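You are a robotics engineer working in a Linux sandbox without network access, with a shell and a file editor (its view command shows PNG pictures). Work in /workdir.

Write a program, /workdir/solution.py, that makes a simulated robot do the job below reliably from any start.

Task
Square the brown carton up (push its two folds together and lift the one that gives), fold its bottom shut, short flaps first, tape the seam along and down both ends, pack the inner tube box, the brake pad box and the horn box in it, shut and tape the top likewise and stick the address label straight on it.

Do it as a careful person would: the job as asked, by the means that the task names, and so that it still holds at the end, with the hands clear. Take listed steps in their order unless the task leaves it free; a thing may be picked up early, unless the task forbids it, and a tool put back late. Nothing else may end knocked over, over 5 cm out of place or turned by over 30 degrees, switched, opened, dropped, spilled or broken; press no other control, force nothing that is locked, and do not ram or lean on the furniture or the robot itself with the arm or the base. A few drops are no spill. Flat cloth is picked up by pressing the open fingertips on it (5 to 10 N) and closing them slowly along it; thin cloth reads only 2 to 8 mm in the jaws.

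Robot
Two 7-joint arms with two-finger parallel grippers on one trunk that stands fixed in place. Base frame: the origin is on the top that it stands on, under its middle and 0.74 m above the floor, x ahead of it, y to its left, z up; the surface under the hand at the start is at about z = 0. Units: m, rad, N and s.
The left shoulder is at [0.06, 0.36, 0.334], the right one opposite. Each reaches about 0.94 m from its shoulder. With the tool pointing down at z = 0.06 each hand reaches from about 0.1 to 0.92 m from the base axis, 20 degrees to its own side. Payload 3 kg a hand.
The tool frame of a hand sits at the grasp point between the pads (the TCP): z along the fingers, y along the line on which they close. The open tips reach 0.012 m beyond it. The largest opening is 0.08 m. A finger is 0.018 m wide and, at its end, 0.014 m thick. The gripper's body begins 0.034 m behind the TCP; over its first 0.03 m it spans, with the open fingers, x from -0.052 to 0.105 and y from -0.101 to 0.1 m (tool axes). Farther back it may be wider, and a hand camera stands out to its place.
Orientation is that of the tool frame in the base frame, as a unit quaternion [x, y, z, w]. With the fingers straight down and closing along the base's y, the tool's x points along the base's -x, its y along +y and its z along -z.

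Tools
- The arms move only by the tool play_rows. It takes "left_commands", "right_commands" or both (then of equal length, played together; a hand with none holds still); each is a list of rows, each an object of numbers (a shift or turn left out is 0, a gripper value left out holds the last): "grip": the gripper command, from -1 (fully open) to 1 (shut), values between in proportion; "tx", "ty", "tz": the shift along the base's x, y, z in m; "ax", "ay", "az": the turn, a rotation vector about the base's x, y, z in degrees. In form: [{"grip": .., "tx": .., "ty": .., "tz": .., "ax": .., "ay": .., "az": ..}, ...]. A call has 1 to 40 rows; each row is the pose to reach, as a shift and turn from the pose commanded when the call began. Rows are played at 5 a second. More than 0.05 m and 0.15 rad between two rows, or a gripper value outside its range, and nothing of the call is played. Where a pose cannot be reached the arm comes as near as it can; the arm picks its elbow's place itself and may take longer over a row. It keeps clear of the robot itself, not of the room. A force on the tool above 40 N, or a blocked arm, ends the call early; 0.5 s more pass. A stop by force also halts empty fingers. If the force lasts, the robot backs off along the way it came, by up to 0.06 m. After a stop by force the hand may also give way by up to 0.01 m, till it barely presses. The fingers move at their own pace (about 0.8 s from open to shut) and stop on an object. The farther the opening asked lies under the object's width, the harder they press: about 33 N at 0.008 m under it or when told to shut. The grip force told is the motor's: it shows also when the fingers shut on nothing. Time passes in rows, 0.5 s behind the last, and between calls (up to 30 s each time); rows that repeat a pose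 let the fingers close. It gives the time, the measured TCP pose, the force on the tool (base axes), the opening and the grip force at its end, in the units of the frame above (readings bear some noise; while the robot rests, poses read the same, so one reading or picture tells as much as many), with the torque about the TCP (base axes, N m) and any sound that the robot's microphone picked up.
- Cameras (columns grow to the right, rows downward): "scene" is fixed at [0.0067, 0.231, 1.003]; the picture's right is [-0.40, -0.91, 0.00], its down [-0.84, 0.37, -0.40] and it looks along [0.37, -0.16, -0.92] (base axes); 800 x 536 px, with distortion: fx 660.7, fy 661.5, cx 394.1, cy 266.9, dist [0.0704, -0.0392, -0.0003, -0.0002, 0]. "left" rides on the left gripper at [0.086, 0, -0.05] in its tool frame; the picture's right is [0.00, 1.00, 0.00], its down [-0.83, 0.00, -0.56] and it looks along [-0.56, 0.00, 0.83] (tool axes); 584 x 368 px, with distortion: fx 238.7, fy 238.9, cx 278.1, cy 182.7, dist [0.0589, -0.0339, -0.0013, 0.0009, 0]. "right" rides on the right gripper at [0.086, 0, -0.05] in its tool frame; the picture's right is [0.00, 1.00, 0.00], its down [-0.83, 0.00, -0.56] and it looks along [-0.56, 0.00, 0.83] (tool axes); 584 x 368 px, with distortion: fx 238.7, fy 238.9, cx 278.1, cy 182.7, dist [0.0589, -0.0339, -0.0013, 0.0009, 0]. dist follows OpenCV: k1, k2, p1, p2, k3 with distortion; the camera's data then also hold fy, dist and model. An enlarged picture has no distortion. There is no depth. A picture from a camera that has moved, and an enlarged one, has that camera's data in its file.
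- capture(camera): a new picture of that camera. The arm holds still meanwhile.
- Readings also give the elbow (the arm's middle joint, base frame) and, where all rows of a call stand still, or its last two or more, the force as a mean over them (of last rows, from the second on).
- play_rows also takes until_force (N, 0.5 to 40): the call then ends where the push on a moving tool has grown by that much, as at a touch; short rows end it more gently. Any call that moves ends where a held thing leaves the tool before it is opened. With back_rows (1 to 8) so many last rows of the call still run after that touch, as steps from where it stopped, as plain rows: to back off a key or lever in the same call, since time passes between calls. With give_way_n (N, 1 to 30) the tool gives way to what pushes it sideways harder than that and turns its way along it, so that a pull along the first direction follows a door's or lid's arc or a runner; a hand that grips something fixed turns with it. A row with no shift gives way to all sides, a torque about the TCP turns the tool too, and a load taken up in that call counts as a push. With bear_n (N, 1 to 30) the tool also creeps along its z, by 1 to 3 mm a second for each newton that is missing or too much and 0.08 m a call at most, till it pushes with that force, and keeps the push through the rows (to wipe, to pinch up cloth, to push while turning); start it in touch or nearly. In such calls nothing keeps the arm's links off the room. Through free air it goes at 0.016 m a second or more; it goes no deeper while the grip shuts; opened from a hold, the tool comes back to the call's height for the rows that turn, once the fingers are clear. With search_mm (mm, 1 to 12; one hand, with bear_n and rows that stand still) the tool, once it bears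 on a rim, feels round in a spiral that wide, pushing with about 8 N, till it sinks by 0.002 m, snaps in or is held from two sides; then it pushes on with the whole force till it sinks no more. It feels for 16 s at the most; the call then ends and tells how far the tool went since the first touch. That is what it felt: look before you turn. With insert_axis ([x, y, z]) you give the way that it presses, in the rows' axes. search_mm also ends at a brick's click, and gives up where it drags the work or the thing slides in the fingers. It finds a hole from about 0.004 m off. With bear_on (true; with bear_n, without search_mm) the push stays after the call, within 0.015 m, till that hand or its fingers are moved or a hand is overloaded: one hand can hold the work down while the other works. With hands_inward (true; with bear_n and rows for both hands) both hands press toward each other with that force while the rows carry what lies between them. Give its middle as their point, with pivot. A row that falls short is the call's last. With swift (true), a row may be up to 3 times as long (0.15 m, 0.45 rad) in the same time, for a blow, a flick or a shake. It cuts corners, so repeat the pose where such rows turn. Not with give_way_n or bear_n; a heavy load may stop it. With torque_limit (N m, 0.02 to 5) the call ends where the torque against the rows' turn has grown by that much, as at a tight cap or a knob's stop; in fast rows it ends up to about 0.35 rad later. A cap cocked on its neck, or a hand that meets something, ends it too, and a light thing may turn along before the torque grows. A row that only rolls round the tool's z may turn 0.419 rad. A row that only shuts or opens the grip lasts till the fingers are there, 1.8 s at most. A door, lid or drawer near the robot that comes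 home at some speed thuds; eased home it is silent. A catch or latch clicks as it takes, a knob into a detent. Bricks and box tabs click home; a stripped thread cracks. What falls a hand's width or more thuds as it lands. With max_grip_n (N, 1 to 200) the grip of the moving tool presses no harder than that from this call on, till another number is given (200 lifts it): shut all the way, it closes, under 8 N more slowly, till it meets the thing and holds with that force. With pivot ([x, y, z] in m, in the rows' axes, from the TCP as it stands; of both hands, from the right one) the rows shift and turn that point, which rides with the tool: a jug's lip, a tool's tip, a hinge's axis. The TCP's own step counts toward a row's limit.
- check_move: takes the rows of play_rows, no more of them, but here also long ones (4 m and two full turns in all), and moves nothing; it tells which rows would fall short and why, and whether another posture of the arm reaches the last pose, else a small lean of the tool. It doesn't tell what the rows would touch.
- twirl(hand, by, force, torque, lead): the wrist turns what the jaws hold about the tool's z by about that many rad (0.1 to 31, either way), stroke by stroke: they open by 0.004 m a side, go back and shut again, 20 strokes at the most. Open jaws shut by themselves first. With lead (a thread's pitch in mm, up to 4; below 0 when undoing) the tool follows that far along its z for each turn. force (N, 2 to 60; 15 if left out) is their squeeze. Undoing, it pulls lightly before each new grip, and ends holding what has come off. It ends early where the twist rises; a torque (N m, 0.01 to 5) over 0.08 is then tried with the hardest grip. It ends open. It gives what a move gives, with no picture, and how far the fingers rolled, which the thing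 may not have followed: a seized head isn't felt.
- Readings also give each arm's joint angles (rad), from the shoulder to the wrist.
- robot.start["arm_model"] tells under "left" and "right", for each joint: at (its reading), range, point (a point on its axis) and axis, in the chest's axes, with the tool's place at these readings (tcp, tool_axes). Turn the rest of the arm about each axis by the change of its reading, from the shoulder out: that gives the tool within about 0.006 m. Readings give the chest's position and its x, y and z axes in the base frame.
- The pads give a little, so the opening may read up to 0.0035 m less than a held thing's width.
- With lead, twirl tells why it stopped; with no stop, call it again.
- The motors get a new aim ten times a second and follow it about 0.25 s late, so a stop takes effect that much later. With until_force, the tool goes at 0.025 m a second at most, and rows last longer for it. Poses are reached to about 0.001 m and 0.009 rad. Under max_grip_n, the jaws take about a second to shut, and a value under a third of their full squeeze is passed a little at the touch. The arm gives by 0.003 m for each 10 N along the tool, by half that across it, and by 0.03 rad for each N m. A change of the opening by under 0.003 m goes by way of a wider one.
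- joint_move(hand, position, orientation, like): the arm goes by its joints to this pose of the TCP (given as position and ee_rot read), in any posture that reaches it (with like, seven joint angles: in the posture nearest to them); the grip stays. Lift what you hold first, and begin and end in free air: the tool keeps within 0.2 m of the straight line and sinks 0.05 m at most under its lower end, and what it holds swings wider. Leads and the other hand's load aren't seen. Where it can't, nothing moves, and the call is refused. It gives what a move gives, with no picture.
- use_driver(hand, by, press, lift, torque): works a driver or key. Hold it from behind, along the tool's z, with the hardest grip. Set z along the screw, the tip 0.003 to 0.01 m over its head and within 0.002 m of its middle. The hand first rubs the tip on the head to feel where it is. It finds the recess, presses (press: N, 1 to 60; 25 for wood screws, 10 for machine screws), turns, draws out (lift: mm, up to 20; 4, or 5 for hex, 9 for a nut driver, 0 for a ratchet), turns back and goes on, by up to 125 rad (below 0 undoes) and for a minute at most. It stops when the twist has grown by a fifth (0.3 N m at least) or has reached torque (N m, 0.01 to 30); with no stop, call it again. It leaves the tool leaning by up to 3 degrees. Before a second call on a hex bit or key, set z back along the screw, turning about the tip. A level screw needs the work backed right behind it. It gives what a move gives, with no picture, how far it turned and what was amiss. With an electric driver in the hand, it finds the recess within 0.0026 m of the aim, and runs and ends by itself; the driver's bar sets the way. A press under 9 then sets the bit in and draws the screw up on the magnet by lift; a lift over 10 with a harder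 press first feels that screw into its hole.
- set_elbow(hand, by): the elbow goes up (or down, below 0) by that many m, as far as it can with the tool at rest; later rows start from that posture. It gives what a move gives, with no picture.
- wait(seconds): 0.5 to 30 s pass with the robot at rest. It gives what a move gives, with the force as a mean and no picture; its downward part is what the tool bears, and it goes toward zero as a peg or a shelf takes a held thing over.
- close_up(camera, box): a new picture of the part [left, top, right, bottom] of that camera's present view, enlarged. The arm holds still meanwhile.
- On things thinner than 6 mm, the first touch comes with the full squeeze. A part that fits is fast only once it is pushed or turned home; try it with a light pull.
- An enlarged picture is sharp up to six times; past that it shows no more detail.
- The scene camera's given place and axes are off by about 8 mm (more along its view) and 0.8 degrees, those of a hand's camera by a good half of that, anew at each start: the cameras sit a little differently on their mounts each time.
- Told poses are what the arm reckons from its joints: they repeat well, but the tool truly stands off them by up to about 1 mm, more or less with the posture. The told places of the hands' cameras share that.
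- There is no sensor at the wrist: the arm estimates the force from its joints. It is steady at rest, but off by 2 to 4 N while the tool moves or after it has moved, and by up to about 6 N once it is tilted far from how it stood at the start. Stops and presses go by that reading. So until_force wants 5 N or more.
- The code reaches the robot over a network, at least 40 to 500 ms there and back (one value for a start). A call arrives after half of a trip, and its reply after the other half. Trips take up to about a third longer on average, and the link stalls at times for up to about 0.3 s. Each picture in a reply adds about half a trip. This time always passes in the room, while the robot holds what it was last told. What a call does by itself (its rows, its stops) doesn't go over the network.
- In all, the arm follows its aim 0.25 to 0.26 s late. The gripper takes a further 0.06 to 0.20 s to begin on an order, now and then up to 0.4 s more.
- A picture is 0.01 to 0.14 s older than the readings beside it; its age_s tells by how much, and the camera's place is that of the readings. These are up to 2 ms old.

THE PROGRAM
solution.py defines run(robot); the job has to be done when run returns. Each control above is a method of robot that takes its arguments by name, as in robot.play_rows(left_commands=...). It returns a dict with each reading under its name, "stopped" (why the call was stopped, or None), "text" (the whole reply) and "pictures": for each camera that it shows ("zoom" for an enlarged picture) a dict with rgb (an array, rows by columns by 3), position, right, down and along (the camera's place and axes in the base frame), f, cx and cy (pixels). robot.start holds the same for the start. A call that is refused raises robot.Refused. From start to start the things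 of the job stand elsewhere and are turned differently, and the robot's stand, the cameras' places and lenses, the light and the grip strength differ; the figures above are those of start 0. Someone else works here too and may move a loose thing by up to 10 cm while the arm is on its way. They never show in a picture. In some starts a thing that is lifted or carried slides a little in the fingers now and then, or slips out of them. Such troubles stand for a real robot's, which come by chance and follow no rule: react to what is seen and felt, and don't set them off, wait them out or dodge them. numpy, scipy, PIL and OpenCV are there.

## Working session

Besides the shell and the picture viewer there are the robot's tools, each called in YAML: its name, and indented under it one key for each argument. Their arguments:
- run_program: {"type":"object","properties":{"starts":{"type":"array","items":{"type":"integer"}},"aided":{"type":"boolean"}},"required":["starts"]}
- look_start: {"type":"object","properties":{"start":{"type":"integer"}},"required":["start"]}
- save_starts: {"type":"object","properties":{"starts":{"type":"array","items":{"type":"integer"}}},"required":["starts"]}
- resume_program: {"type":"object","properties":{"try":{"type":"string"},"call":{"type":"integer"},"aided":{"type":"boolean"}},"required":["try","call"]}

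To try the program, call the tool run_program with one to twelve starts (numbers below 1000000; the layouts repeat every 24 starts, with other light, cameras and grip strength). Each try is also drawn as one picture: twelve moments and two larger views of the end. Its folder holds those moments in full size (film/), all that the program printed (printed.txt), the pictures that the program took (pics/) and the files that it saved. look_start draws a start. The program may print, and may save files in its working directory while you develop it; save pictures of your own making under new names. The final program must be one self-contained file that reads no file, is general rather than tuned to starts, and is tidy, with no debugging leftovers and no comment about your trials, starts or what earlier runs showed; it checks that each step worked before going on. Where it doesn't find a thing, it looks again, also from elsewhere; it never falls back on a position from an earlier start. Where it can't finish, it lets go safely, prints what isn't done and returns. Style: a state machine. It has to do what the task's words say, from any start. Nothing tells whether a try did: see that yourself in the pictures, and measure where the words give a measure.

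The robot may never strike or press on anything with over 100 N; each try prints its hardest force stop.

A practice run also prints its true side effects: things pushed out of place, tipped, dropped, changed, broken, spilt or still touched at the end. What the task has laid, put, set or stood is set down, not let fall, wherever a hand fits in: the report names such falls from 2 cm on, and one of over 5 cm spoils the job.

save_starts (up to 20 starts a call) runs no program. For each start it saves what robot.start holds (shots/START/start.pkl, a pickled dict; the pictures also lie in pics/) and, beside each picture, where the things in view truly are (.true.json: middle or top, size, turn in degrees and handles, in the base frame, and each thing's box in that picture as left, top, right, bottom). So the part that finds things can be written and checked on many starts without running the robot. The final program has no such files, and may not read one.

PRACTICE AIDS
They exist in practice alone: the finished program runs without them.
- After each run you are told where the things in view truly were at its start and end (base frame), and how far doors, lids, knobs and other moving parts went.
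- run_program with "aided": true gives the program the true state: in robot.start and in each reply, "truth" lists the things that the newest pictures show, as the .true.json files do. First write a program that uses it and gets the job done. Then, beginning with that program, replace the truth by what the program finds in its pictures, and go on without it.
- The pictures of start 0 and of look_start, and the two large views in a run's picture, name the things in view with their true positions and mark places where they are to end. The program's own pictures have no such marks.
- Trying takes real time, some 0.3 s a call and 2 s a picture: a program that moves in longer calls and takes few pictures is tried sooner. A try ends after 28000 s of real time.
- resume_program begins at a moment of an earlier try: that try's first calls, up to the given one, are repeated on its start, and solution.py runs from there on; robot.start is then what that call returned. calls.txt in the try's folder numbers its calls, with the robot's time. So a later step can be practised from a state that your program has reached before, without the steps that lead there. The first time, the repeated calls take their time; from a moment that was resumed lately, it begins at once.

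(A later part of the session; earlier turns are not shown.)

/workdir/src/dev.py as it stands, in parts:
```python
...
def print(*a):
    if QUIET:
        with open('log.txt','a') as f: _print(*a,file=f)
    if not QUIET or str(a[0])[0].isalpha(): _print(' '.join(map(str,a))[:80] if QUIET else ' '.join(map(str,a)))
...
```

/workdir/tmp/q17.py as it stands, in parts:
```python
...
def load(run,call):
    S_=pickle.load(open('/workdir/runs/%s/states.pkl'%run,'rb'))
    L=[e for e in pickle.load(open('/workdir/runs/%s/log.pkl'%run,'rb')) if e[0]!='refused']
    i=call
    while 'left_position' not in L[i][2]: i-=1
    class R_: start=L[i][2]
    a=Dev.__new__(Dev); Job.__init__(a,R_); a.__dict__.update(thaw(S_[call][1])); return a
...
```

```bash
cd /workdir; cat src/things.py; sed -n 1,400p src/plans.py | grep -n "def " ; ls runs/066_start0/pics | tail -20
```

```text
# The carton: half its outer length, height and width, its flaps' length, and how far out and up they are hinged.
HALF = vec(0.119, 0.053, 0.084)
FLAP, CARD = 0.0815, 0.004
HINGE = {"short": (0.117, 0.047), "long": (0.082, 0.051)}
FLAT = 2.0
# The carton's axes as it lies at first, stands on its top, lies on its back and stands on its bottom.
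LYING, INVERTED, ON_BACK, UPRIGHT = (turn(Z, rad(-90)) @ turn(X, rad(a)) for a in (0, -90, 0, 90))


class Carton(Thing):
    """The carton: its middle, its axes (along, toward its top, across), the angle in its corners and those of its flaps.

    flaps[end][side] is 0 in line with the wall and 90 shut; end 0 is the bottom, and the sides face +x, +z, -x and -z.
    """

    def __init__(self, p, R, corner=90.0, flaps=np.zeros((2, 4))):
        self.corner, self.flaps = corner, np.array(flaps, float)
        slant = vec(math.cos(rad(corner)), 0, math.sin(rad(corner)))
        parts = []
        for side, sign in enumerate((1, 1, -1, -1)):
            middle, along, half = (0.08 * sign * slant, X, 0.115) if side % 2 else (0.115 * sign * X, slant, 0.08)
            out = np.cross(along, Y) * sign * (1 if side % 2 else -1)
            height = HINGE["long" if side % 2 else "short"][1]
            wall = cuboid((-half - 0.001, 0, -height), (half + 0.001, CARD, height))
            parts.append(middle + wall @ np.array([along, out, Y]))
            for up, angle in zip((-Y, Y), np.radians(self.flaps[:, side])):
                way = up * math.cos(angle) - out * math.sin(angle)
                plate = cuboid((0.002 - half, -CARD / 2, 0), (half - 0.002, CARD / 2, FLAP))
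                parts.append(middle + out * CARD / 2 + up * height + plate @ np.array([along, np.cross(along, way), way]))
        super().__init__(parts, "brown", None, p, R)
        self.p[2] -= self.corners()[:, 2].min()
        self.end, self.standing = int(self.R[2, 1] > 0), abs(self.R[2, 1]) > 0.5
        self.slack = vec(0.05, 0.05, 0.5, 0.1 if corner < 4 else 3, *[8 if self.standing else 0.5] * 4)

    def varied(self, change):
        flaps = self.flaps.copy()
        flaps[self.end] += change[4:]
        return Carton(self.p + vec(*change[:2], 0), turn(Z, change[2]) @ self.R, self.corner + change[3], flaps)

    @property
    def along(self):
        """The way of the seam, toward the robot's right."""
        return self.R[:, 0]

    @property
    def across(self):
        """The level way across the seam, away from the robot."""
        return np.cross(Z, self.along)

    def top(self, along=0.0, across=0.0, over=0.0):
        return self.p + along * self.along + across * self.across + (HALF[1] + over) * Z

    def hinge(self, kind, out):
        return self.p + out * HINGE[kind][0] + Z * HINGE[kind][1]

    def pair(self, kind):
        return self.flaps[self.end, int(kind == "long")::2]

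    def folded(self, **angles):
        """The carton with its upper short or long flaps at these angles."""
        flaps = self.flaps.copy()
        for kind, angle in angles.items():
            flaps[self.end, int(kind == "long")::2] = angle
        return Carton(self.p, self.R, self.corner, flaps)

    def body(self):
        """Its walls as a block, short of their rim."""
        return Block(self.p - 0.02 * Z, self.R, 2 * HALF)

    def resting(self, p, R, lift=0.0):
        """The carton at p and turned to R, with its lowest corner this high over the table."""
        new = Carton(p, R, self.corner, self.flaps)
        new.p[2] += lift
        return new

    def aligned(self, p):
        """The carton at p, square to the robot."""
        return self.resting(p, turn(Z, -self.yaw - math.pi / 2) @ self.R)

    def rolled(self, way, angle):
        """The carton tipped by angle degrees toward way, over its lowest edge on that side."""
        block = self.block()
        edge = block.p * (1, 1, 0) + way * (np.abs(way @ block.R) @ block.size / 2)
        R = turn(np.cross(Z, way), rad(angle))
        return self.placed(edge + R @ (self.p - edge), R @ self.R)

    def mishaps(self):
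        if self.standing or self.corner > 78:
            return [self.resting(self.p, turn(self.along, rad(angle)) @ self.R) for angle in (90, -90)]
        return [Carton(self.p, self.R, corner) for corner in (FLAT, 20, 45, 65, 86)]

    def between(self, goal, count, lift=0.0):
        """Stages from here to goal, both included, with the lowest corner this high over the table."""
        stages = [Pose(self.p, self.R).toward(Pose(goal.p, goal.R), t) for t in np.linspace(0, 1, count)]
        return [self.resting(stage.p, stage.R, lift) for stage in stages]


def disc(x, y, radius, z):
    angles = np.arange(12) * math.pi / 6
    return np.column_stack([x + radius * np.cos(angles), y + radius * np.sin(angles), np.full(12, z)])


def solid(low, high):
    return Block((vec(*low) + high) / 2, np.eye(3), vec(*high) - low)


class Box(Thing):
    def __init__(self, size, colour):
        super().__init__([cuboid(-vec(*size) / 2, vec(*size) / 2)], colour, "not table", Z * size[2] / 2)
        self.size = size

    def mishaps(self):
        long, middle, short = sorted(self.size, reverse=True)
        boxes = [Box(size, self.colour) for size in ((long, middle, short), (long, short, middle), (middle, short, long))]
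        return [box.placed((*self.p[:2], box.p[2]), self.R) for box in boxes]


BOXES = {"inner tube box": Box((0.105, 0.052, 0.05), "green"), "brake pad box": Box((0.07, 0.046, 0.03), "red"),
         "horn box": Box((0.075, 0.055, 0.045), "blue")}


class Gun(Thing):
    """The tape gun; its frame sits in the roller, with x along the handle and z away from the side plate.

    It is told by its red handle and, as it lies on that plate, by its red hub.
    """

    handle = cuboid((-0.293, 0.023, -0.015), (-0.168, 0.0438, 0.015))
    body = np.concatenate([handle] + [disc(*wheel, z) for wheel in ((-0.103, 0.06, 0.053), (0, 0, 0.012))
                                      for z in (-0.029, 0.025)])
    solids = {"gun roll": solid((-0.156, 0.007, -0.029), (-0.05, 0.113, 0.025)),
              "gun head": solid((-0.06, -0.012, -0.029), (0.013, 0.05, 0.029)),
              "gun handle": solid((-0.295, 0.02, -0.029), (-0.15, 0.047, 0.016))}

    def __init__(self, middle=0 * Z, yaw=0.0, rolled=0, raised=0):
        """The gun on the table, rolled about its handle and with that raised by so many degrees."""
        R = turn(Z, yaw) @ turn(Y, rad(raised)) @ turn(X, rad(rolled))
        p = middle - R @ vec(-0.14, 0.05, 0)
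        p[2] = -(self.body @ R[2]).min()
        super().__init__([self.handle] + [disc(-0.103, 0.06, 0.038, 0.025)] * (not rolled), "red", None, p, R)
        self.rolled, self.raised = rolled, raised
        self.slack = vec(0.05, 0.05, 0.5, *[5] * bool(rolled))

    @property
    def middle(self):
        return self.at(-0.14, 0.05, 0)

    def varied(self, change):
        gun = super().varied(change)
        return Gun(gun.middle, gun.yaw, self.rolled, self.raised + change[3]) if self.rolled else gun

    def borne_out(self, views):
        """Both the handle and the roll have to be in sight: one of them does not tell how the gun lies."""
        handle = share(views, "red", np.linspace(self.at(-0.28, 0.0335, 0), self.at(-0.18, 0.0335, 0), 6))[0].mean()
        roll = share(views, "not table", self.p + disc(-0.103, 0.06, 0.045, 0) @ self.R.T)[0].mean()
        return min(1, handle / 0.3) * min(1, roll / 0.8) ** 2

    def mishaps(self):
        return [Gun(self.middle, self.yaw + half, *stance) for half in (0, math.pi)
                for stance in ((0, 0), (180, 0), (90, -4), (-90, -21), (-90, 46))]


# The label's near end (-y) overhangs its feeder.
LABEL = Thing([cuboid((-0.038, -0.057, 0), (0.038, 0.057, 0.0002))], "white", p=0.0755 * Z)
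LABEL.solids = {"feeder": solid((-0.06, -0.036, -0.0755), (0.06, 0.085, 0)),
                "label": solid((-0.04, -0.058, -0.004), (0.04, -0.036, 0))}

# The leaflet leans back; the lower part of its face is enough to place it.
LEAFLET = Thing([np.array([(x, -0.095 + 0.608 * z, z) for x in (a, a + 0.042) for z in (0, 0.06)])
                 for a in np.arange(-0.21, 0.2, 0.042)], "white", "not table")
LEAFLET.beside = [(x, -0.11, 0) for x in np.linspace(-0.2, 0.2, 30)] + [(x, -0.08, 0.025) for x in (-0.23, 0.23)] * 6
LEAFLET.solids = {"leaflet": Block((0, 0.03, 0.102), turn(X, rad(58.7)), (0.43, 0.31, 0.1))}
3:def leaning(tip, out, tilt, camera=1):
9:def touch(point, normal, R, grip=SHUT):
14:def raised(pose, height):
18:def drag_plans(start, goal, points, grip, leans=(0, 20)):
29:def square_plan(carton, shift, across):
34:    def stage(corner, press, over=0.0):
53:def square_plans(carton):
59:def overfolded(carton, shift):
63:def clamp_plan(stages, turned, point, up, tilt):
76:def shift_plans(start, goal, awkward=False):
89:def turn_plans(start, goal, leans):
99:def tip_plans(start, goal):
116:def on_flap(hinge, out, angle, reach, R, face=1):
126:def spread_plans(carton, kind, till):
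144:def short_plans(carton, till):
163:def long_arc(carton, out, along, back, tilts, camera):
173:def far_plans(carton):
190:def near_plans(carton):
221:def gun_load(grip=GRIP):
225:def gun_pose(carton, grip, give, along, over, angle, share=0):
232:def tape_legs(carton, grip=GRIP, give=0.0):
236:def tape_path(carton, grip=GRIP):
240:def gun_path(gun, grip=GRIP):
247:def gun_down_plans(hand, places, grip=GRIP):
251:def fallen_gun_plans(gun):
259:def tipped(gun, place):
271:def box_grasp(thing, yaw, pitch, roll=0):
278:def lifted(hand, grasp):
284:def pick_plans(thing, grasps, hands=HANDS):
290:def any_grasps(thing):
298:def pack_plans(carton, name, box, hand):
309:def scoop_plans(label, hand, face):
327:def lay_plans(carton, hand, face):
346:def press_plans(label):
228_left.json
228_left.png
237_right.json
237_right.png
240_right.json
240_right.png
243_right.json
243_right.png
247_right.json
247_right.png
252_right.json
252_right.png
256_right.json
256_right.png
267_left.json
267_left.png
272_right.json
272_right.png
280_right.json
280_right.png
```

```bash
cd /workdir; cat src/plans.py
```

```text
def leaning(tip, out, tilt, camera=1):
    """Shut fingers that lean toward out, their inner edge at tip; the camera is on the outer side or (-1) the inner."""
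    R = lean(out, tilt, camera * out)
    return Pose(tip - R @ vec(-0.009 * camera, 0, 0.012), R, SHUT)


def touch(point, normal, R, grip=SHUT):
    """Fingers with axes R that touch a face, the middle of their tips over point."""
    return Pose(point + normal * (np.abs(normal @ R) @ (0.009, 0.014, 0)) - 0.012 * R[:, 2], R, grip)


def raised(pose, height):
    return pose.moved(height * Z, pose.grip)


def drag_plans(start, goal, points, grip, leans=(0, 20)):
    """Fingertips press on a thing, at one of these points of its own, and slide it; a lean below 0 lowers the camera."""
    stages, plans = [Pose(start.p, start.R).toward(Pose(goal.p, goal.R), t) for t in (0, 0.5, 1)], []
    for point, tilt, way in itertools.product(points, leans, range(0, 360, 45)):
        press = touch(point, Z, lean(heading(way), tilt, -heading(way)), grip)
        poses = [press.on(stage.p, stage.R) for stage in stages]
        plans += [{hand: [raised(poses[0], 0.07), raised(poses[0], 0.012)] + poses + [raised(poses[-1], 0.07)]}
                  for hand in HANDS]
    return plans


def square_plan(carton, shift, across):
    """The fingers push the folds together and the right one lifts its fold, on to where the carton will stay square."""
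    along = carton.along
    fold = carton.p * (1, 1, 0) - (0.115 + 0.08 * math.cos(rad(carton.corner))) * along + across * carton.across

    def stage(corner, press, over=0.0):
        c, s = math.cos(rad(corner)), math.sin(rad(corner))
        foot = fold + shift * (1 - max(c, 0)) * along
        height = np.interp(corner, (12, 20, 40, 50, 60, 70), (0.0035, 0.005, 0.0053, 0.0075, 0.01, 0.016))
        wall = max(0, height - 0.006) * c / s - CARD * s * (corner > 45)
        return (leaning(foot + (press + wall) * along + height * Z, -along, np.interp(corner, (40, 75), (8, 32))),
                leaning(foot + (0.23 + 0.16 * c - press) * along + (0.003 + over + 0.16 * s) * Z, along, 8, -1))

    start = max(FLAT, carton.corner)
    rising = [stage(start, -0.01)] + [stage(a, np.interp(a, (12, 35), (0.007, 0.002)))
                                      for a in (start, 6, 12, 20, 30, 40, 50, 60, 70, 80, 90, 96) if a >= start]
    left, right = map(list, zip(*rising))
    left += [left[-1].moved(-0.01 * along), left[-1].moved(0.14 * (Z - along))]
    right += [stage(100, 0, -0.001)[1]] * 2 + [stage(a, 0, (a - 110) * 1e-4)[1] for a in (110, 120, 128, 133.5)]
    right += [stage(a, -0.003, 0.008)[1] for a in (125, 110, 95, 80)]
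    return {"left": [raised(left[0], 0.1), raised(left[0], 0.02)] + left,
            "right": [raised(right[0], 0.1), raised(right[0], 0.02)] + right + [right[-1].moved(0.04 * (along + Z))]}


def square_plans(carton):
    """Each with its cost and with how far the carton goes to the right meanwhile."""
    return [(cost, shift, square_plan(carton, shift, x - carton.p[0])) for shift in (0, 0.06, 0.12)
            for x, cost in ((0.365, 0), (0.35, 0.03), (0.336, 0.12)) if abs(x - carton.p[0]) < 0.038]


def overfolded(carton, shift):
    return Carton(carton.p + (shift - 0.08 * math.cos(rad(carton.corner)) - 0.056) * carton.along, carton.R, 134)


def clamp_plan(stages, turned, point, up, tilt):
    """Both hands clamp the end walls and take the carton through stages, themselves turning as the stages in turned."""
    start, goal, plan = stages[0], stages[-1], {}
    point = point + X * point[2] / math.tan(rad(start.corner))
    for hand, out in zip(HANDS, (-X, X)):
        R = tool(-out * math.sin(rad(tilt)) - up * math.cos(rad(tilt)), out)
        poses = [Pose(stage.at(*point + (HALF[0] - 0.003) * out) - like.R @ R @ vec(-0.009, 0, 0.012), like.R @ R, SHUT)
                 for stage, like in zip(stages, turned)]
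        first, last = poses[0].moved(start.R @ out * 0.02, SHUT), poses[-1].moved(goal.R @ out * 0.015, SHUT)
        plan[hand] = [raised(first, 0.06), first] + poses + [last, raised(last, 0.06)]
    return plan


def shift_plans(start, goal, awkward=False):
    """The hands lean far enough to stay clear of upright flaps, or else meet no more than the short ones.

    From an awkward place they may take hold in more ways, and need not be square to the walls.
    """
    stages = start.between(goal, 3)
    holds = itertools.product((42, 30), (0.05, 0.025, 0, -0.03), (30, 50, 10, -15)) if awkward \
        else ((42, 0.05, 30), (42, 0.05, 50), (42, 0.03, 10), (30, 0.02, 10))
    return [clamp_plan(stages, turned, np.round(start.R[2] + start.R[0]) * (0, 0.022, across),
                       start.R.T @ turn(-start.along, rad(away)) @ Z, tilt)
            for tilt, across, away in holds for turned in (stages, stages[2:] * 3)[:1 + awkward]]


def turn_plans(start, goal, leans):
    """A quarter turn: the hands turn only a part of the way, and the carton rolls through the rest between them."""
    back = -unit(goal.R @ start.R[2] * (1, 1, 0))
    landing = [goal.rolled(back, angle) for angle in (25, 17, 8, 0)]
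    air = [start] + start.between(landing[0], 5, 0.015)
    return [clamp_plan(air + landing, air + landing[:1] * 4, np.round(start.R[2] + goal.R[2]) * (0, height, 0.05),
                       start.R.T @ turn(-start.along, rad(away)) @ Z, tilt)
            for away in leans for tilt in (20, 25, 18) for height in (0.025, 0.015)]


def tip_plans(start, goal):
    """One hand takes the upper long flap of the lying carton between its fingers and tips the carton upright."""
    point = vec(0, HINGE["long"][1] + FLAP - 0.018, HINGE["long"][0])
    rolling = [start.rolled(-start.R[:, 1], angle) for angle in np.linspace(0, 45, 5)]
    plans = []
    for hand, camera in itertools.product(HANDS[::-1], (1, -1)):
        R = tool(-Y, camera * X)
        first = Pose(start.at(*point), rolling[-1].R @ R, gap(0.06))
        near = first.moved(0.04 * start.R[:, 1], first.grip)
        poses = [raised(near, 0.05), near, first]
        poses += [Pose(stage.at(*point), first.R, gap(0.01 + 0.036 * math.sin(rad(45 - 11.25 * k))))
                  for k, stage in enumerate(rolling)]
        poses += [Pose(stage.at(*point), stage.R @ R, SHUT) for stage in rolling[-1].between(goal, 5, 0.001)]
        plans.append({hand: poses + [poses[-1].moved(0, gap(0.03)), poses[-1].moved(0.07 * Z, gap(0.03))]})
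    return plans


def on_flap(hinge, out, angle, reach, R, face=1):
    """Fingers on a flap's outer face (or -1, its inner one), reach from the hinge, with the flap folded in by angle."""
    c, s = math.cos(rad(angle)), math.sin(rad(angle))
    normal, way = face * (out * c + Z * s), Z * c - out * s
    if normal @ R[:, 2] > 0:
        side = face * unit(np.cross(R[:, 2], np.cross(Z, out)))
        return touch(hinge + FLAP * way + (FLAP - reach) * R[:, 2] + CARD / 2 * side, side, R)
    return touch(hinge + reach * way + CARD / 2 * normal, normal, R)


def spread_plans(carton, kind, till):
    """Both hands bend a pair of flaps outward."""
    u, v = carton.along, carton.across
    if kind == "short":
        ways = [[(out, lean(unit(tilt * out + away * v), math.hypot(tilt, away), out), 0) for out in (-u, u)]
                for tilt, away in ((15, 0), (15, 10), (10, 20))]
    else:
        ways = [[(-v, lean(-v, tilt, -v), along * u), (v, lean(v, 25, v), along * u)][::order]
                for order, along, tilt in itertools.product((1, -1), (0, 0.025, -0.025), (12, 5))]
    first, plans = max(carton.pair(kind).max(), 0) + 10, []
    for way in ways:
        arcs = [[on_flap(carton.hinge(kind, out) + shift, out, a, 0.06, R, -1)
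                 for a in (first, 0, -20, -40, -60, -80, -95, -till)] for out, R, shift in way]
        plans.append({hand: [raised(arc[0], 0.06)] + arc + [arc[-3], arc[-4], raised(arc[-5], 0.05)]
                      for hand, arc in zip(HANDS, arcs)})
    return plans


def short_plans(carton, till):
    """Both hands fold the short flaps in, and on past level so that they stay down."""
    first = min(carton.pair("short").min(), 0) - 6
    angles = [first] + [a for a in (-45, -30, -15, 0, 20, 40, 60, 75, 90, 105, 115) if a > first + 5] + [till]
    plans = []
    for ends in itertools.product(((15, 0), (0, 15), (10, 25)), ((15, 0), (15, 6), (10, 10))):
        plan = {}
        for hand, out in zip(HANDS, (-carton.along, carton.along)):
            arc = []
            for a in angles:
                tilt, away = (np.interp(a, (-60, 0), pair) for pair in zip(*ends))
                R = tool(-Z - math.tan(rad(tilt)) * out - math.tan(rad(away)) * carton.across, out)
                arc.append(on_flap(carton.hinge("short", out), out, a, np.interp(a, (-20, 20, 90), (0.06, 0.054, 0.036)), R))
            entry = arc[0].moved(0.01 * out, SHUT)
            plan[hand] = [raised(entry, 0.07), entry] + arc + [arc[-4], raised(arc[-4], 0.13)]
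        plans.append(plan)
    return plans


def long_arc(carton, out, along, back, tilts, camera):
    """The way of fingers that close a long flap, leaning more and more toward back."""
    hinge = carton.hinge("long", out) + along * carton.along
    arc = [on_flap(hinge, out, a, np.interp(a, (0, 60), (0.066, 0.054)),
                   lean(back, np.interp(a, (-20, 70), tilts), camera * back))
           for a in (-80, -45, -25, 0, 20, 40, 60, 75, 88)]
    arc[0] = arc[0].moved(0.008 * out + 0.012 * Z, SHUT)
    return [raised(arc[0], 0.06)] + arc


def far_plans(carton):
    """The right hand closes the far long flap; the left one holds both short flaps down, unless a long one does that."""
    v = carton.across
    press = Pose(carton.top(0, -0.055, -0.005), lean(-v, 10, -v), OPEN)
    left = [raised(press, height) for height in (0.1, 0, 0, 0, 0, 0, 0, 0.01, 0.01, 0.02, 0.02, 0.11)]
    plans = []
    for tilt, aside, along in itertools.product((10, -4), (25, 50), (-0.06, -0.04)):
        far = long_arc(carton, v, along, turn(Z, rad(aside)) @ v, (tilt, 50), 1)
        plans.append({"left": left} if carton.pair("long").max() < 20 else {})
        plans[-1]["right"] = far[:1] + far[:-1] + [raised(far[-1], -0.012)] * 2
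    return plans


# The left arm's posture as it holds the long flaps shut.
HOLDING = vec(-0.77, -0.15, 2.05, 2.39, -0.59, 0.92, -0.92)


def near_plans(carton):
    """The left hand closes the near long flap and then holds both, a finger on each."""
    v = carton.across
    plans = []
    for (aside, along), tilts in itertools.product(((30, 0.055), (40, 0.064), (50, 0.055), (50, 0.07)),
                                                   ((-15, 35), (-15, 25), (-4, 25))):
        near = long_arc(carton, -v, along, turn(Z, rad(aside)) @ -v, tilts, -1)
        plans.append({"left": near + [near[-1].moved(d, OPEN) for d in (0, 0.033 * v, 0.033 * v - 0.0075 * Z)]})
    return plans


# The hand on the gun's handle, and balls (x, y, radius) that cover the gun, in the gun's frame.
GRIP = Pose((-0.176, 0.0335, 0.002), lean(X, 12, -X))
GUN_BALLS = [(0, 0, 0.03), (-0.04, 0.025, 0.035), (-0.103, 0.06, 0.06), (-0.22, 0.0335, 0.022), (-0.25, 0.0335, 0.022),
             (-0.28, 0.0335, 0.022)]
# The roller's way, in legs: along the seam, over the carton's top, and the handle's angle to the way of travel.
# On the walls it goes on ever deeper, by the share given last, as far as weak jaws give way.
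TAPING = {"come": [(-0.161, 0.06, 88), (-0.151, -0.047, 79)],
          "stick": [(-0.125, -0.047, 79)],
          "climb": [(-0.123, -0.042, 79), (-0.123, -0.008, 79, 0.7)],
          "round": [(-0.133, 0.002, 81), (-0.127, 0.018, 86), (-0.107, 0.018, 92)],
          "press": [(-0.107, 0.007, 92)],
          "start": [(-0.08, 0.007, 92)],
          "cross": [(-0.04, 0.007, 88), (0, 0.007, 80), (0.04, 0.007, 68), (0.08, 0.007, 55), (0.105, 0.007, 44)],
          "descend": [(0.119, 0.008, 38), (0.13, 0.008, 31), (0.137, 0.002, 23), (0.137, -0.012, 18),
                      (0.126, -0.012, 18, 0.3), (0.126, -0.044, 18, 0.6)],
          "cut": [(0.127, -0.044, 48, 0.6), (0.13, -0.044, 56, 0.5)],
          "cut again": [(0.127, -0.044, 62, 0.6)],
          "leave": [(0.16, -0.044, 56), (0.18, 0.03, 56)]}


def gun_load(grip=GRIP):
    return [(*grip.R.T @ (vec(x, y, 0) - grip.p), radius) for x, y, radius in GUN_BALLS]


def gun_pose(carton, grip, give, along, over, angle, share=0):
    handle = carton.along * math.cos(rad(angle)) + Z * math.sin(rad(angle))
    R = np.column_stack([-handle, np.cross(handle, carton.across), carton.across])
    deeper = -np.sign(along) * carton.along + max(0, 1.5 - angle / 40) * Z
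    return grip.on(carton.top(along, 0, over) + share * give * deeper, R)


def tape_legs(carton, grip=GRIP, give=0.0):
    return {leg: [gun_pose(carton, grip, give, *stage) for stage in stages] for leg, stages in TAPING.items()}


def tape_path(carton, grip=GRIP):
    return sum(tape_legs(carton, grip).values(), [])


def gun_path(gun, grip=GRIP):
    """From over the gun, down onto its handle, and up with it."""
    grasp = grip.on(gun.p, gun.R)
    return [grasp.moved(-0.07 * grasp.R[:, 2], OPEN), grasp.moved(0, OPEN), grasp.moved(0.03 * Z),
            grasp.moved(0.1 * Z + 0.04 * X), grasp.moved(0.16 * Z + 0.05 * X)]


def gun_down_plans(hand, places, grip=GRIP):
    return [{hand: [pose.moved(0) for pose in gun_path(place, grip)[::-1]]} for place in places]


def fallen_gun_plans(gun):
    """Either hand takes the handle of a gun that does not lie on its plate, from the side that is up."""
    up = np.round(gun.R[2] * (0, 1, 1))
    grips = [Pose(vec(x, 0.0335, 0) + 0.002 * up, tool(math.tan(rad(tilt)) * X - up, camera * X))
             for x in (-0.192, -0.215) for tilt in (10, -15, 30) for camera in (-1, 1)]
    return [{hand: gun_path(gun, grip)} for grip in grips for hand in HANDS[::-1]]


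def tipped(gun, place):
    """The ways to let go of such a gun at a place so that it settles a quarter turn nearer to lying on its plate."""
    stances = ((-100, 25), (-100, 40)) if gun.rolled == 180 else [(gun.rolled / 2, raised) for raised in (0, 10, 20)]
    return [Gun(place.middle, place.yaw, *stance) for stance in stances]


# How each box goes in: along and across the seam, its roll, the hand's pitch, and the height of its middle.
PACKING = {"inner tube box": (-0.06, 0.007, -25, 18, 0.047), "brake pad box": (0.005, 0.005, 2, 15, 0.032),
           "horn box": (0.058, -0.009, 17, 6, 0.045)}
BOX_LOAD = [(x, 0, 0.022, 0.036) for x in (-0.025, 0.025)]


def box_grasp(thing, yaw, pitch, roll=0):
    """The hand on a box, turned by yaw from its length, leaning by pitch with the camera up and by roll to the side."""
    x = turn(Z, rad(yaw)) @ thing.R[:, 0]
    depth = 0.003 + 0.0005 * abs(roll)
    return Pose(thing.p + Z * (thing.p[2] - depth), turn(x, rad(roll)) @ lean(-x, pitch, x), OPEN)


def lifted(hand, grasp):
    """Up from a grasp, and a little away from the arm's base where that is near."""
    out = (grasp.p - SHOULDER[hand]) * (1, 1, 0)
    return [raised(grasp, 0.05), grasp.moved(0.1 * Z + unit(out) * np.clip(0.3 - np.linalg.norm(out), 0, 0.05), grasp.grip)]


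def pick_plans(thing, grasps, hands=HANDS):
    """Plans to pick a box up, from both ends, for each grasp (yaw, pitch, roll)."""
    poses = [box_grasp(thing, yaw + end, pitch, roll) for yaw, pitch, roll in grasps for end in (0, 180)]
    return [{hand: lifted(hand, pose)[::-1] + [pose]} for pose in poses for hand in hands]


def any_grasps(thing):
    """The grasps by which a box can be carried, the squarest first."""
    grasps = list(itertools.product((0, 20, -20), (0, 20, -20, 40, -40), (0, 12, -12)))
    if thing.block().size[0] < 0.072:
        grasps += [(90, pitch, 0) for pitch in (0, 20, -20, 40, -40)]
    return sorted(grasps, key=lambda g: min(abs(g[0]), 30) + abs(g[1]) / 3 + 2 * abs(g[2]))


def pack_plans(carton, name, box, hand):
    along, across, roll, pitch, height = PACKING[name]
    rolled = turn(-carton.across, rad(roll))
    plans = []
    for x in (carton.across, -carton.across):
        middle = carton.p * (1, 1, 0) + along * carton.along + across * x + (height + box.p[2] - BOXES[name].p[2]) * Z
        pose = Pose(middle + rolled @ Z * (box.p[2] - 0.003), rolled @ lean(-x, pitch, x))
        plans.append({hand: [raised(pose, 0.17), raised(pose, 0.05), pose]})
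    return plans


def scoop_plans(label, hand, face):
    """The lower finger lifts the label's free end into line with the fingers, and they close on it.

    face is 1 if the label's printed face is to be toward the tool's y, else -1.
    """
    way, plans = label.R[:, 1], []
    end = label.at(0, -0.057, 0)
    for slope in map(rad, (60, 55, 65, 70)):
        down, over = way * math.cos(slope) - Z * math.sin(slope), way * math.sin(slope) + Z * math.cos(slope)
        R = tool(down, face * np.cross(over, down))
        stages = [(end - 0.012 * way - 0.004 * Z, 0.06), (end - 0.003 * way - 0.004 * Z, 0.06)]
        stages += [(end + 0.038 * (way * (1 - math.cos(a)) + Z * math.sin(a)), width)
                   for a, width in zip(np.linspace(0, slope, 5), (0.06, 0.06, 0.05, 0.02, 0))]
        poses = [Pose(point + 0.002 * down + width / 2 * over, R, gap(width)) for point, width in stages]
        plans.append({hand: [raised(poses[0], 0.05)] + poses + [raised(poses[-1], 0.03), raised(poses[-1], 0.11)]})
    return plans


def lay_plans(carton, hand, face):
    """The hand lays the label down from its far end on, and lets go once the other one presses that end."""
    u, slope, plans = carton.along * np.sign(SHOULDER[hand][1]), rad(55), []
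    down, over = u * math.cos(slope) - Z * math.sin(slope), u * math.sin(slope) + Z * math.cos(slope)
    for across, tilt, side in itertools.product((0.04, -0.04), (20, 35), (1, -1)):
        end = carton.top(0, across) + 0.065 * u
        tips = [end - 0.1 * down + height * Z for height in (0.06, 0.02, 0)]
        tips += [end - (0.1 - bent + bent * math.sin(slope) / slope) * u + bent * (1 - math.cos(slope)) / slope * Z
                 for bent in (0.1, 0.045)]
        laying = [Pose(tip - 0.012 * down, tool(down, face * np.cross(over, down))) for tip in tips]
        laying += [laying[-1]] * 2 + [laying[-1].moved(d, gap(0.02)) for d in (
            0.01 * over, 0.01 * over - 0.015 * u, 0.01 * over - 0.04 * u + 0.01 * Z, 0.06 * Z - 0.05 * u)]
        press = touch(end - 0.02 * u, Z, lean(u, tilt, side * u))
        away = press.moved(0.09 * Z + 0.05 * u, SHUT)
        ways = {hand: laying, other(hand): [away] * 5 + [raised(press, 0.02)] + [raised(press, -0.003)] * 5 + [away]}
        plans.append({h: ways[h] for h in HANDS})
    return plans


def press_plans(label):
    """Two fingertips press the label down, from one end to the other."""
    plans = []
    for hand, tilt, camera in itertools.product(HANDS[::-1], (0, 15), (1, -1)):
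        way = label.R[:, 1] * np.sign(label.R[1, 1] * SHOULDER[hand][1])
        presses = [touch(label.p + along * way, Z, lean(way, tilt, camera * way), gap(0.034))
                   for along in np.linspace(0.046, -0.046, 5) * -np.sign(way[1])]
        plans.append({hand: [raised(presses[0], 0.06)] + [raised(press, height) for press in presses
                                                          for height in (0.008, -0.003, -0.003, 0.008)]
                      + [raised(presses[-1], 0.06)]})
    return plans
```

```bash
cd /workdir; cat tmp/mont.py | head -30; python3 - <<'P'
from PIL import Image
ims=[Image.open('runs/066_start0/pics/%s_right.png'%n) for n in ('247','252','256','272','280')]
w,h=ims[0].size
M=Image.new('RGB',(w*3,h*2))
for i,m in enumerate(ims): M.paste(m,((i%3)*w,(i//3)*h))
M.save('tmp/m.png')
P
python3 - <<'P'
import pickle
L=pickle.load(open('/workdir/runs/066_start0/log.pkl','rb'))
for i,(n,k,r) in enumerate(L[-10:]):
    t=[x for x in r.get('truth',[]) if x['name']=='red tape gun']
    print(n,r.get('stopped'),r.get('right_position'),r.get('right_width'),r.get('right_wrist_force'),t[:1])
P
```

```text
import cv2, numpy as np, sys
def mont(files, cols, w=None, out='tmp/m.png', labels=None):
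    ims=[cv2.imread(f) if isinstance(f,str) else f for f in files]
    if w is None: w=ims[0].shape[1]
    r=[]
    for i,im in enumerate(ims):
        h=int(round(im.shape[0]*w/im.shape[1]))
        im=cv2.resize(im,(w,h),interpolation=cv2.INTER_AREA if w<im.shape[1] else cv2.INTER_CUBIC)
        lab=labels[i] if labels else (files[i].split('/')[-1] if isinstance(files[i],str) else str(i))
        cv2.putText(im,lab,(4,16),0,0.5,(0,0,0),3);cv2.putText(im,lab,(4,16),0,0.5,(0,255,255),1)
        r.append(im)
    H=max(i.shape[0] for i in r)
    r=[np.pad(i,((0,H-i.shape[0]),(0,0),(0,0))) for i in r]
    while len(r)%cols: r.append(np.zeros_like(r[0]))
    cv2.imwrite(out,np.vstack([np.hstack(r[i:i+cols]) for i in range(0,len(r),cols)]))
if __name__=='__main__':
    mont(sys.argv[4:],int(sys.argv[2]),int(sys.argv[3]),sys.argv[1])
joint_move None [0.3453, -0.3653, 0.2588] 0.0798 [-1.1, 0.2, 0.6] [{'name': 'red tape gun', 'centre': [0.357, -0.374, 0.077], 'size': [0.307, 0.125, 0.058], 'yaw': -7.0, 'tilt': 90, 'foot_top_z': [-0.046, 0.2], 'handles': [[0.281, -0.365, 0.133]]}]
joint_move None [0.3605, -0.3144, 0.21] 0.0798 [0.3, -0.6, 0.9] [{'name': 'red tape gun', 'centre': [0.357, -0.374, 0.077], 'size': [0.307, 0.125, 0.058], 'yaw': -7.0, 'tilt': 90, 'foot_top_z': [-0.046, 0.2], 'handles': [[0.281, -0.365, 0.133]]}]
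joint_move None [0.3354, -0.385, 0.1837] 0.0798 [1.2, -0.7, 1.0] [{'name': 'red tape gun', 'centre': [0.357, -0.374, 0.077], 'size': [0.307, 0.125, 0.058], 'yaw': -7.0, 'tilt': 90, 'foot_top_z': [-0.046, 0.2], 'handles': [[0.281, -0.365, 0.133]]}]
play_rows None [0.3354, -0.3848, 0.1839] 0.0798 [1.6, -0.4, 0.7] [{'name': 'red tape gun', 'centre': [0.357, -0.374, 0.077], 'size': [0.307, 0.125, 0.058], 'yaw': -7.0, 'tilt': 90, 'foot_top_z': [-0.046, 0.2], 'handles': [[0.281, -0.365, 0.133]]}]
check_move None None None None [{'name': 'red tape gun', 'centre': [0.357, -0.374, 0.077], 'size': [0.307, 0.125, 0.058], 'yaw': -7.0, 'tilt': 90, 'foot_top_z': [-0.046, 0.2], 'handles': [[0.281, -0.365, 0.133]]}]
wait None [0.3354, -0.3848, 0.1839] 0.0798 [1.4, -0.4, 0.5] [{'name': 'red tape gun', 'centre': [0.357, -0.374, 0.077], 'size': [0.307, 0.125, 0.058], 'yaw': -7.0, 'tilt': 90, 'foot_top_z': [-0.046, 0.2], 'handles': [[0.281, -0.365, 0.133]]}]
capture None None None None [{'name': 'red tape gun', 'centre': [0.357, -0.374, 0.077], 'size': [0.307, 0.125, 0.058], 'yaw': -7.0, 'tilt': 90, 'foot_top_z': [-0.046, 0.2], 'handles': [[0.281, -0.365, 0.133]]}]
play_rows None [0.322, -0.3707, 0.1171] 0.0798 [-0.3, -0.3, -0.1] [{'name': 'red tape gun', 'centre': [0.357, -0.374, 0.077], 'size': [0.307, 0.125, 0.058], 'yaw': -7.0, 'tilt': 90, 'foot_top_z': [-0.046, 0.2], 'handles': [[0.281, -0.365, 0.133]]}]
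play_rows None [0.3219, -0.3708, 0.117] 0.0493 [-0.6, 0.1, 0.1] [{'name': 'red tape gun', 'centre': [0.357, -0.371, 0.077], 'size': [0.307, 0.125, 0.058], 'yaw': -11.0, 'tilt': 90, 'foot_top_z': [-0.046, 0.2], 'handles': [[0.282, -0.356, 0.133]]}]
play_rows None [0.3219, -0.3708, 0.117] 0.08 [-0.3, 0.1, -0.2] [{'name': 'red tape gun', 'centre': [0.357, -0.37, 0.077], 'size': [0.307, 0.125, 0.058], 'yaw': -11.0, 'tilt': 90, 'foot_top_z': [-0.046, 0.2], 'handles': [[0.282, -0.356, 0.133]]}]
```

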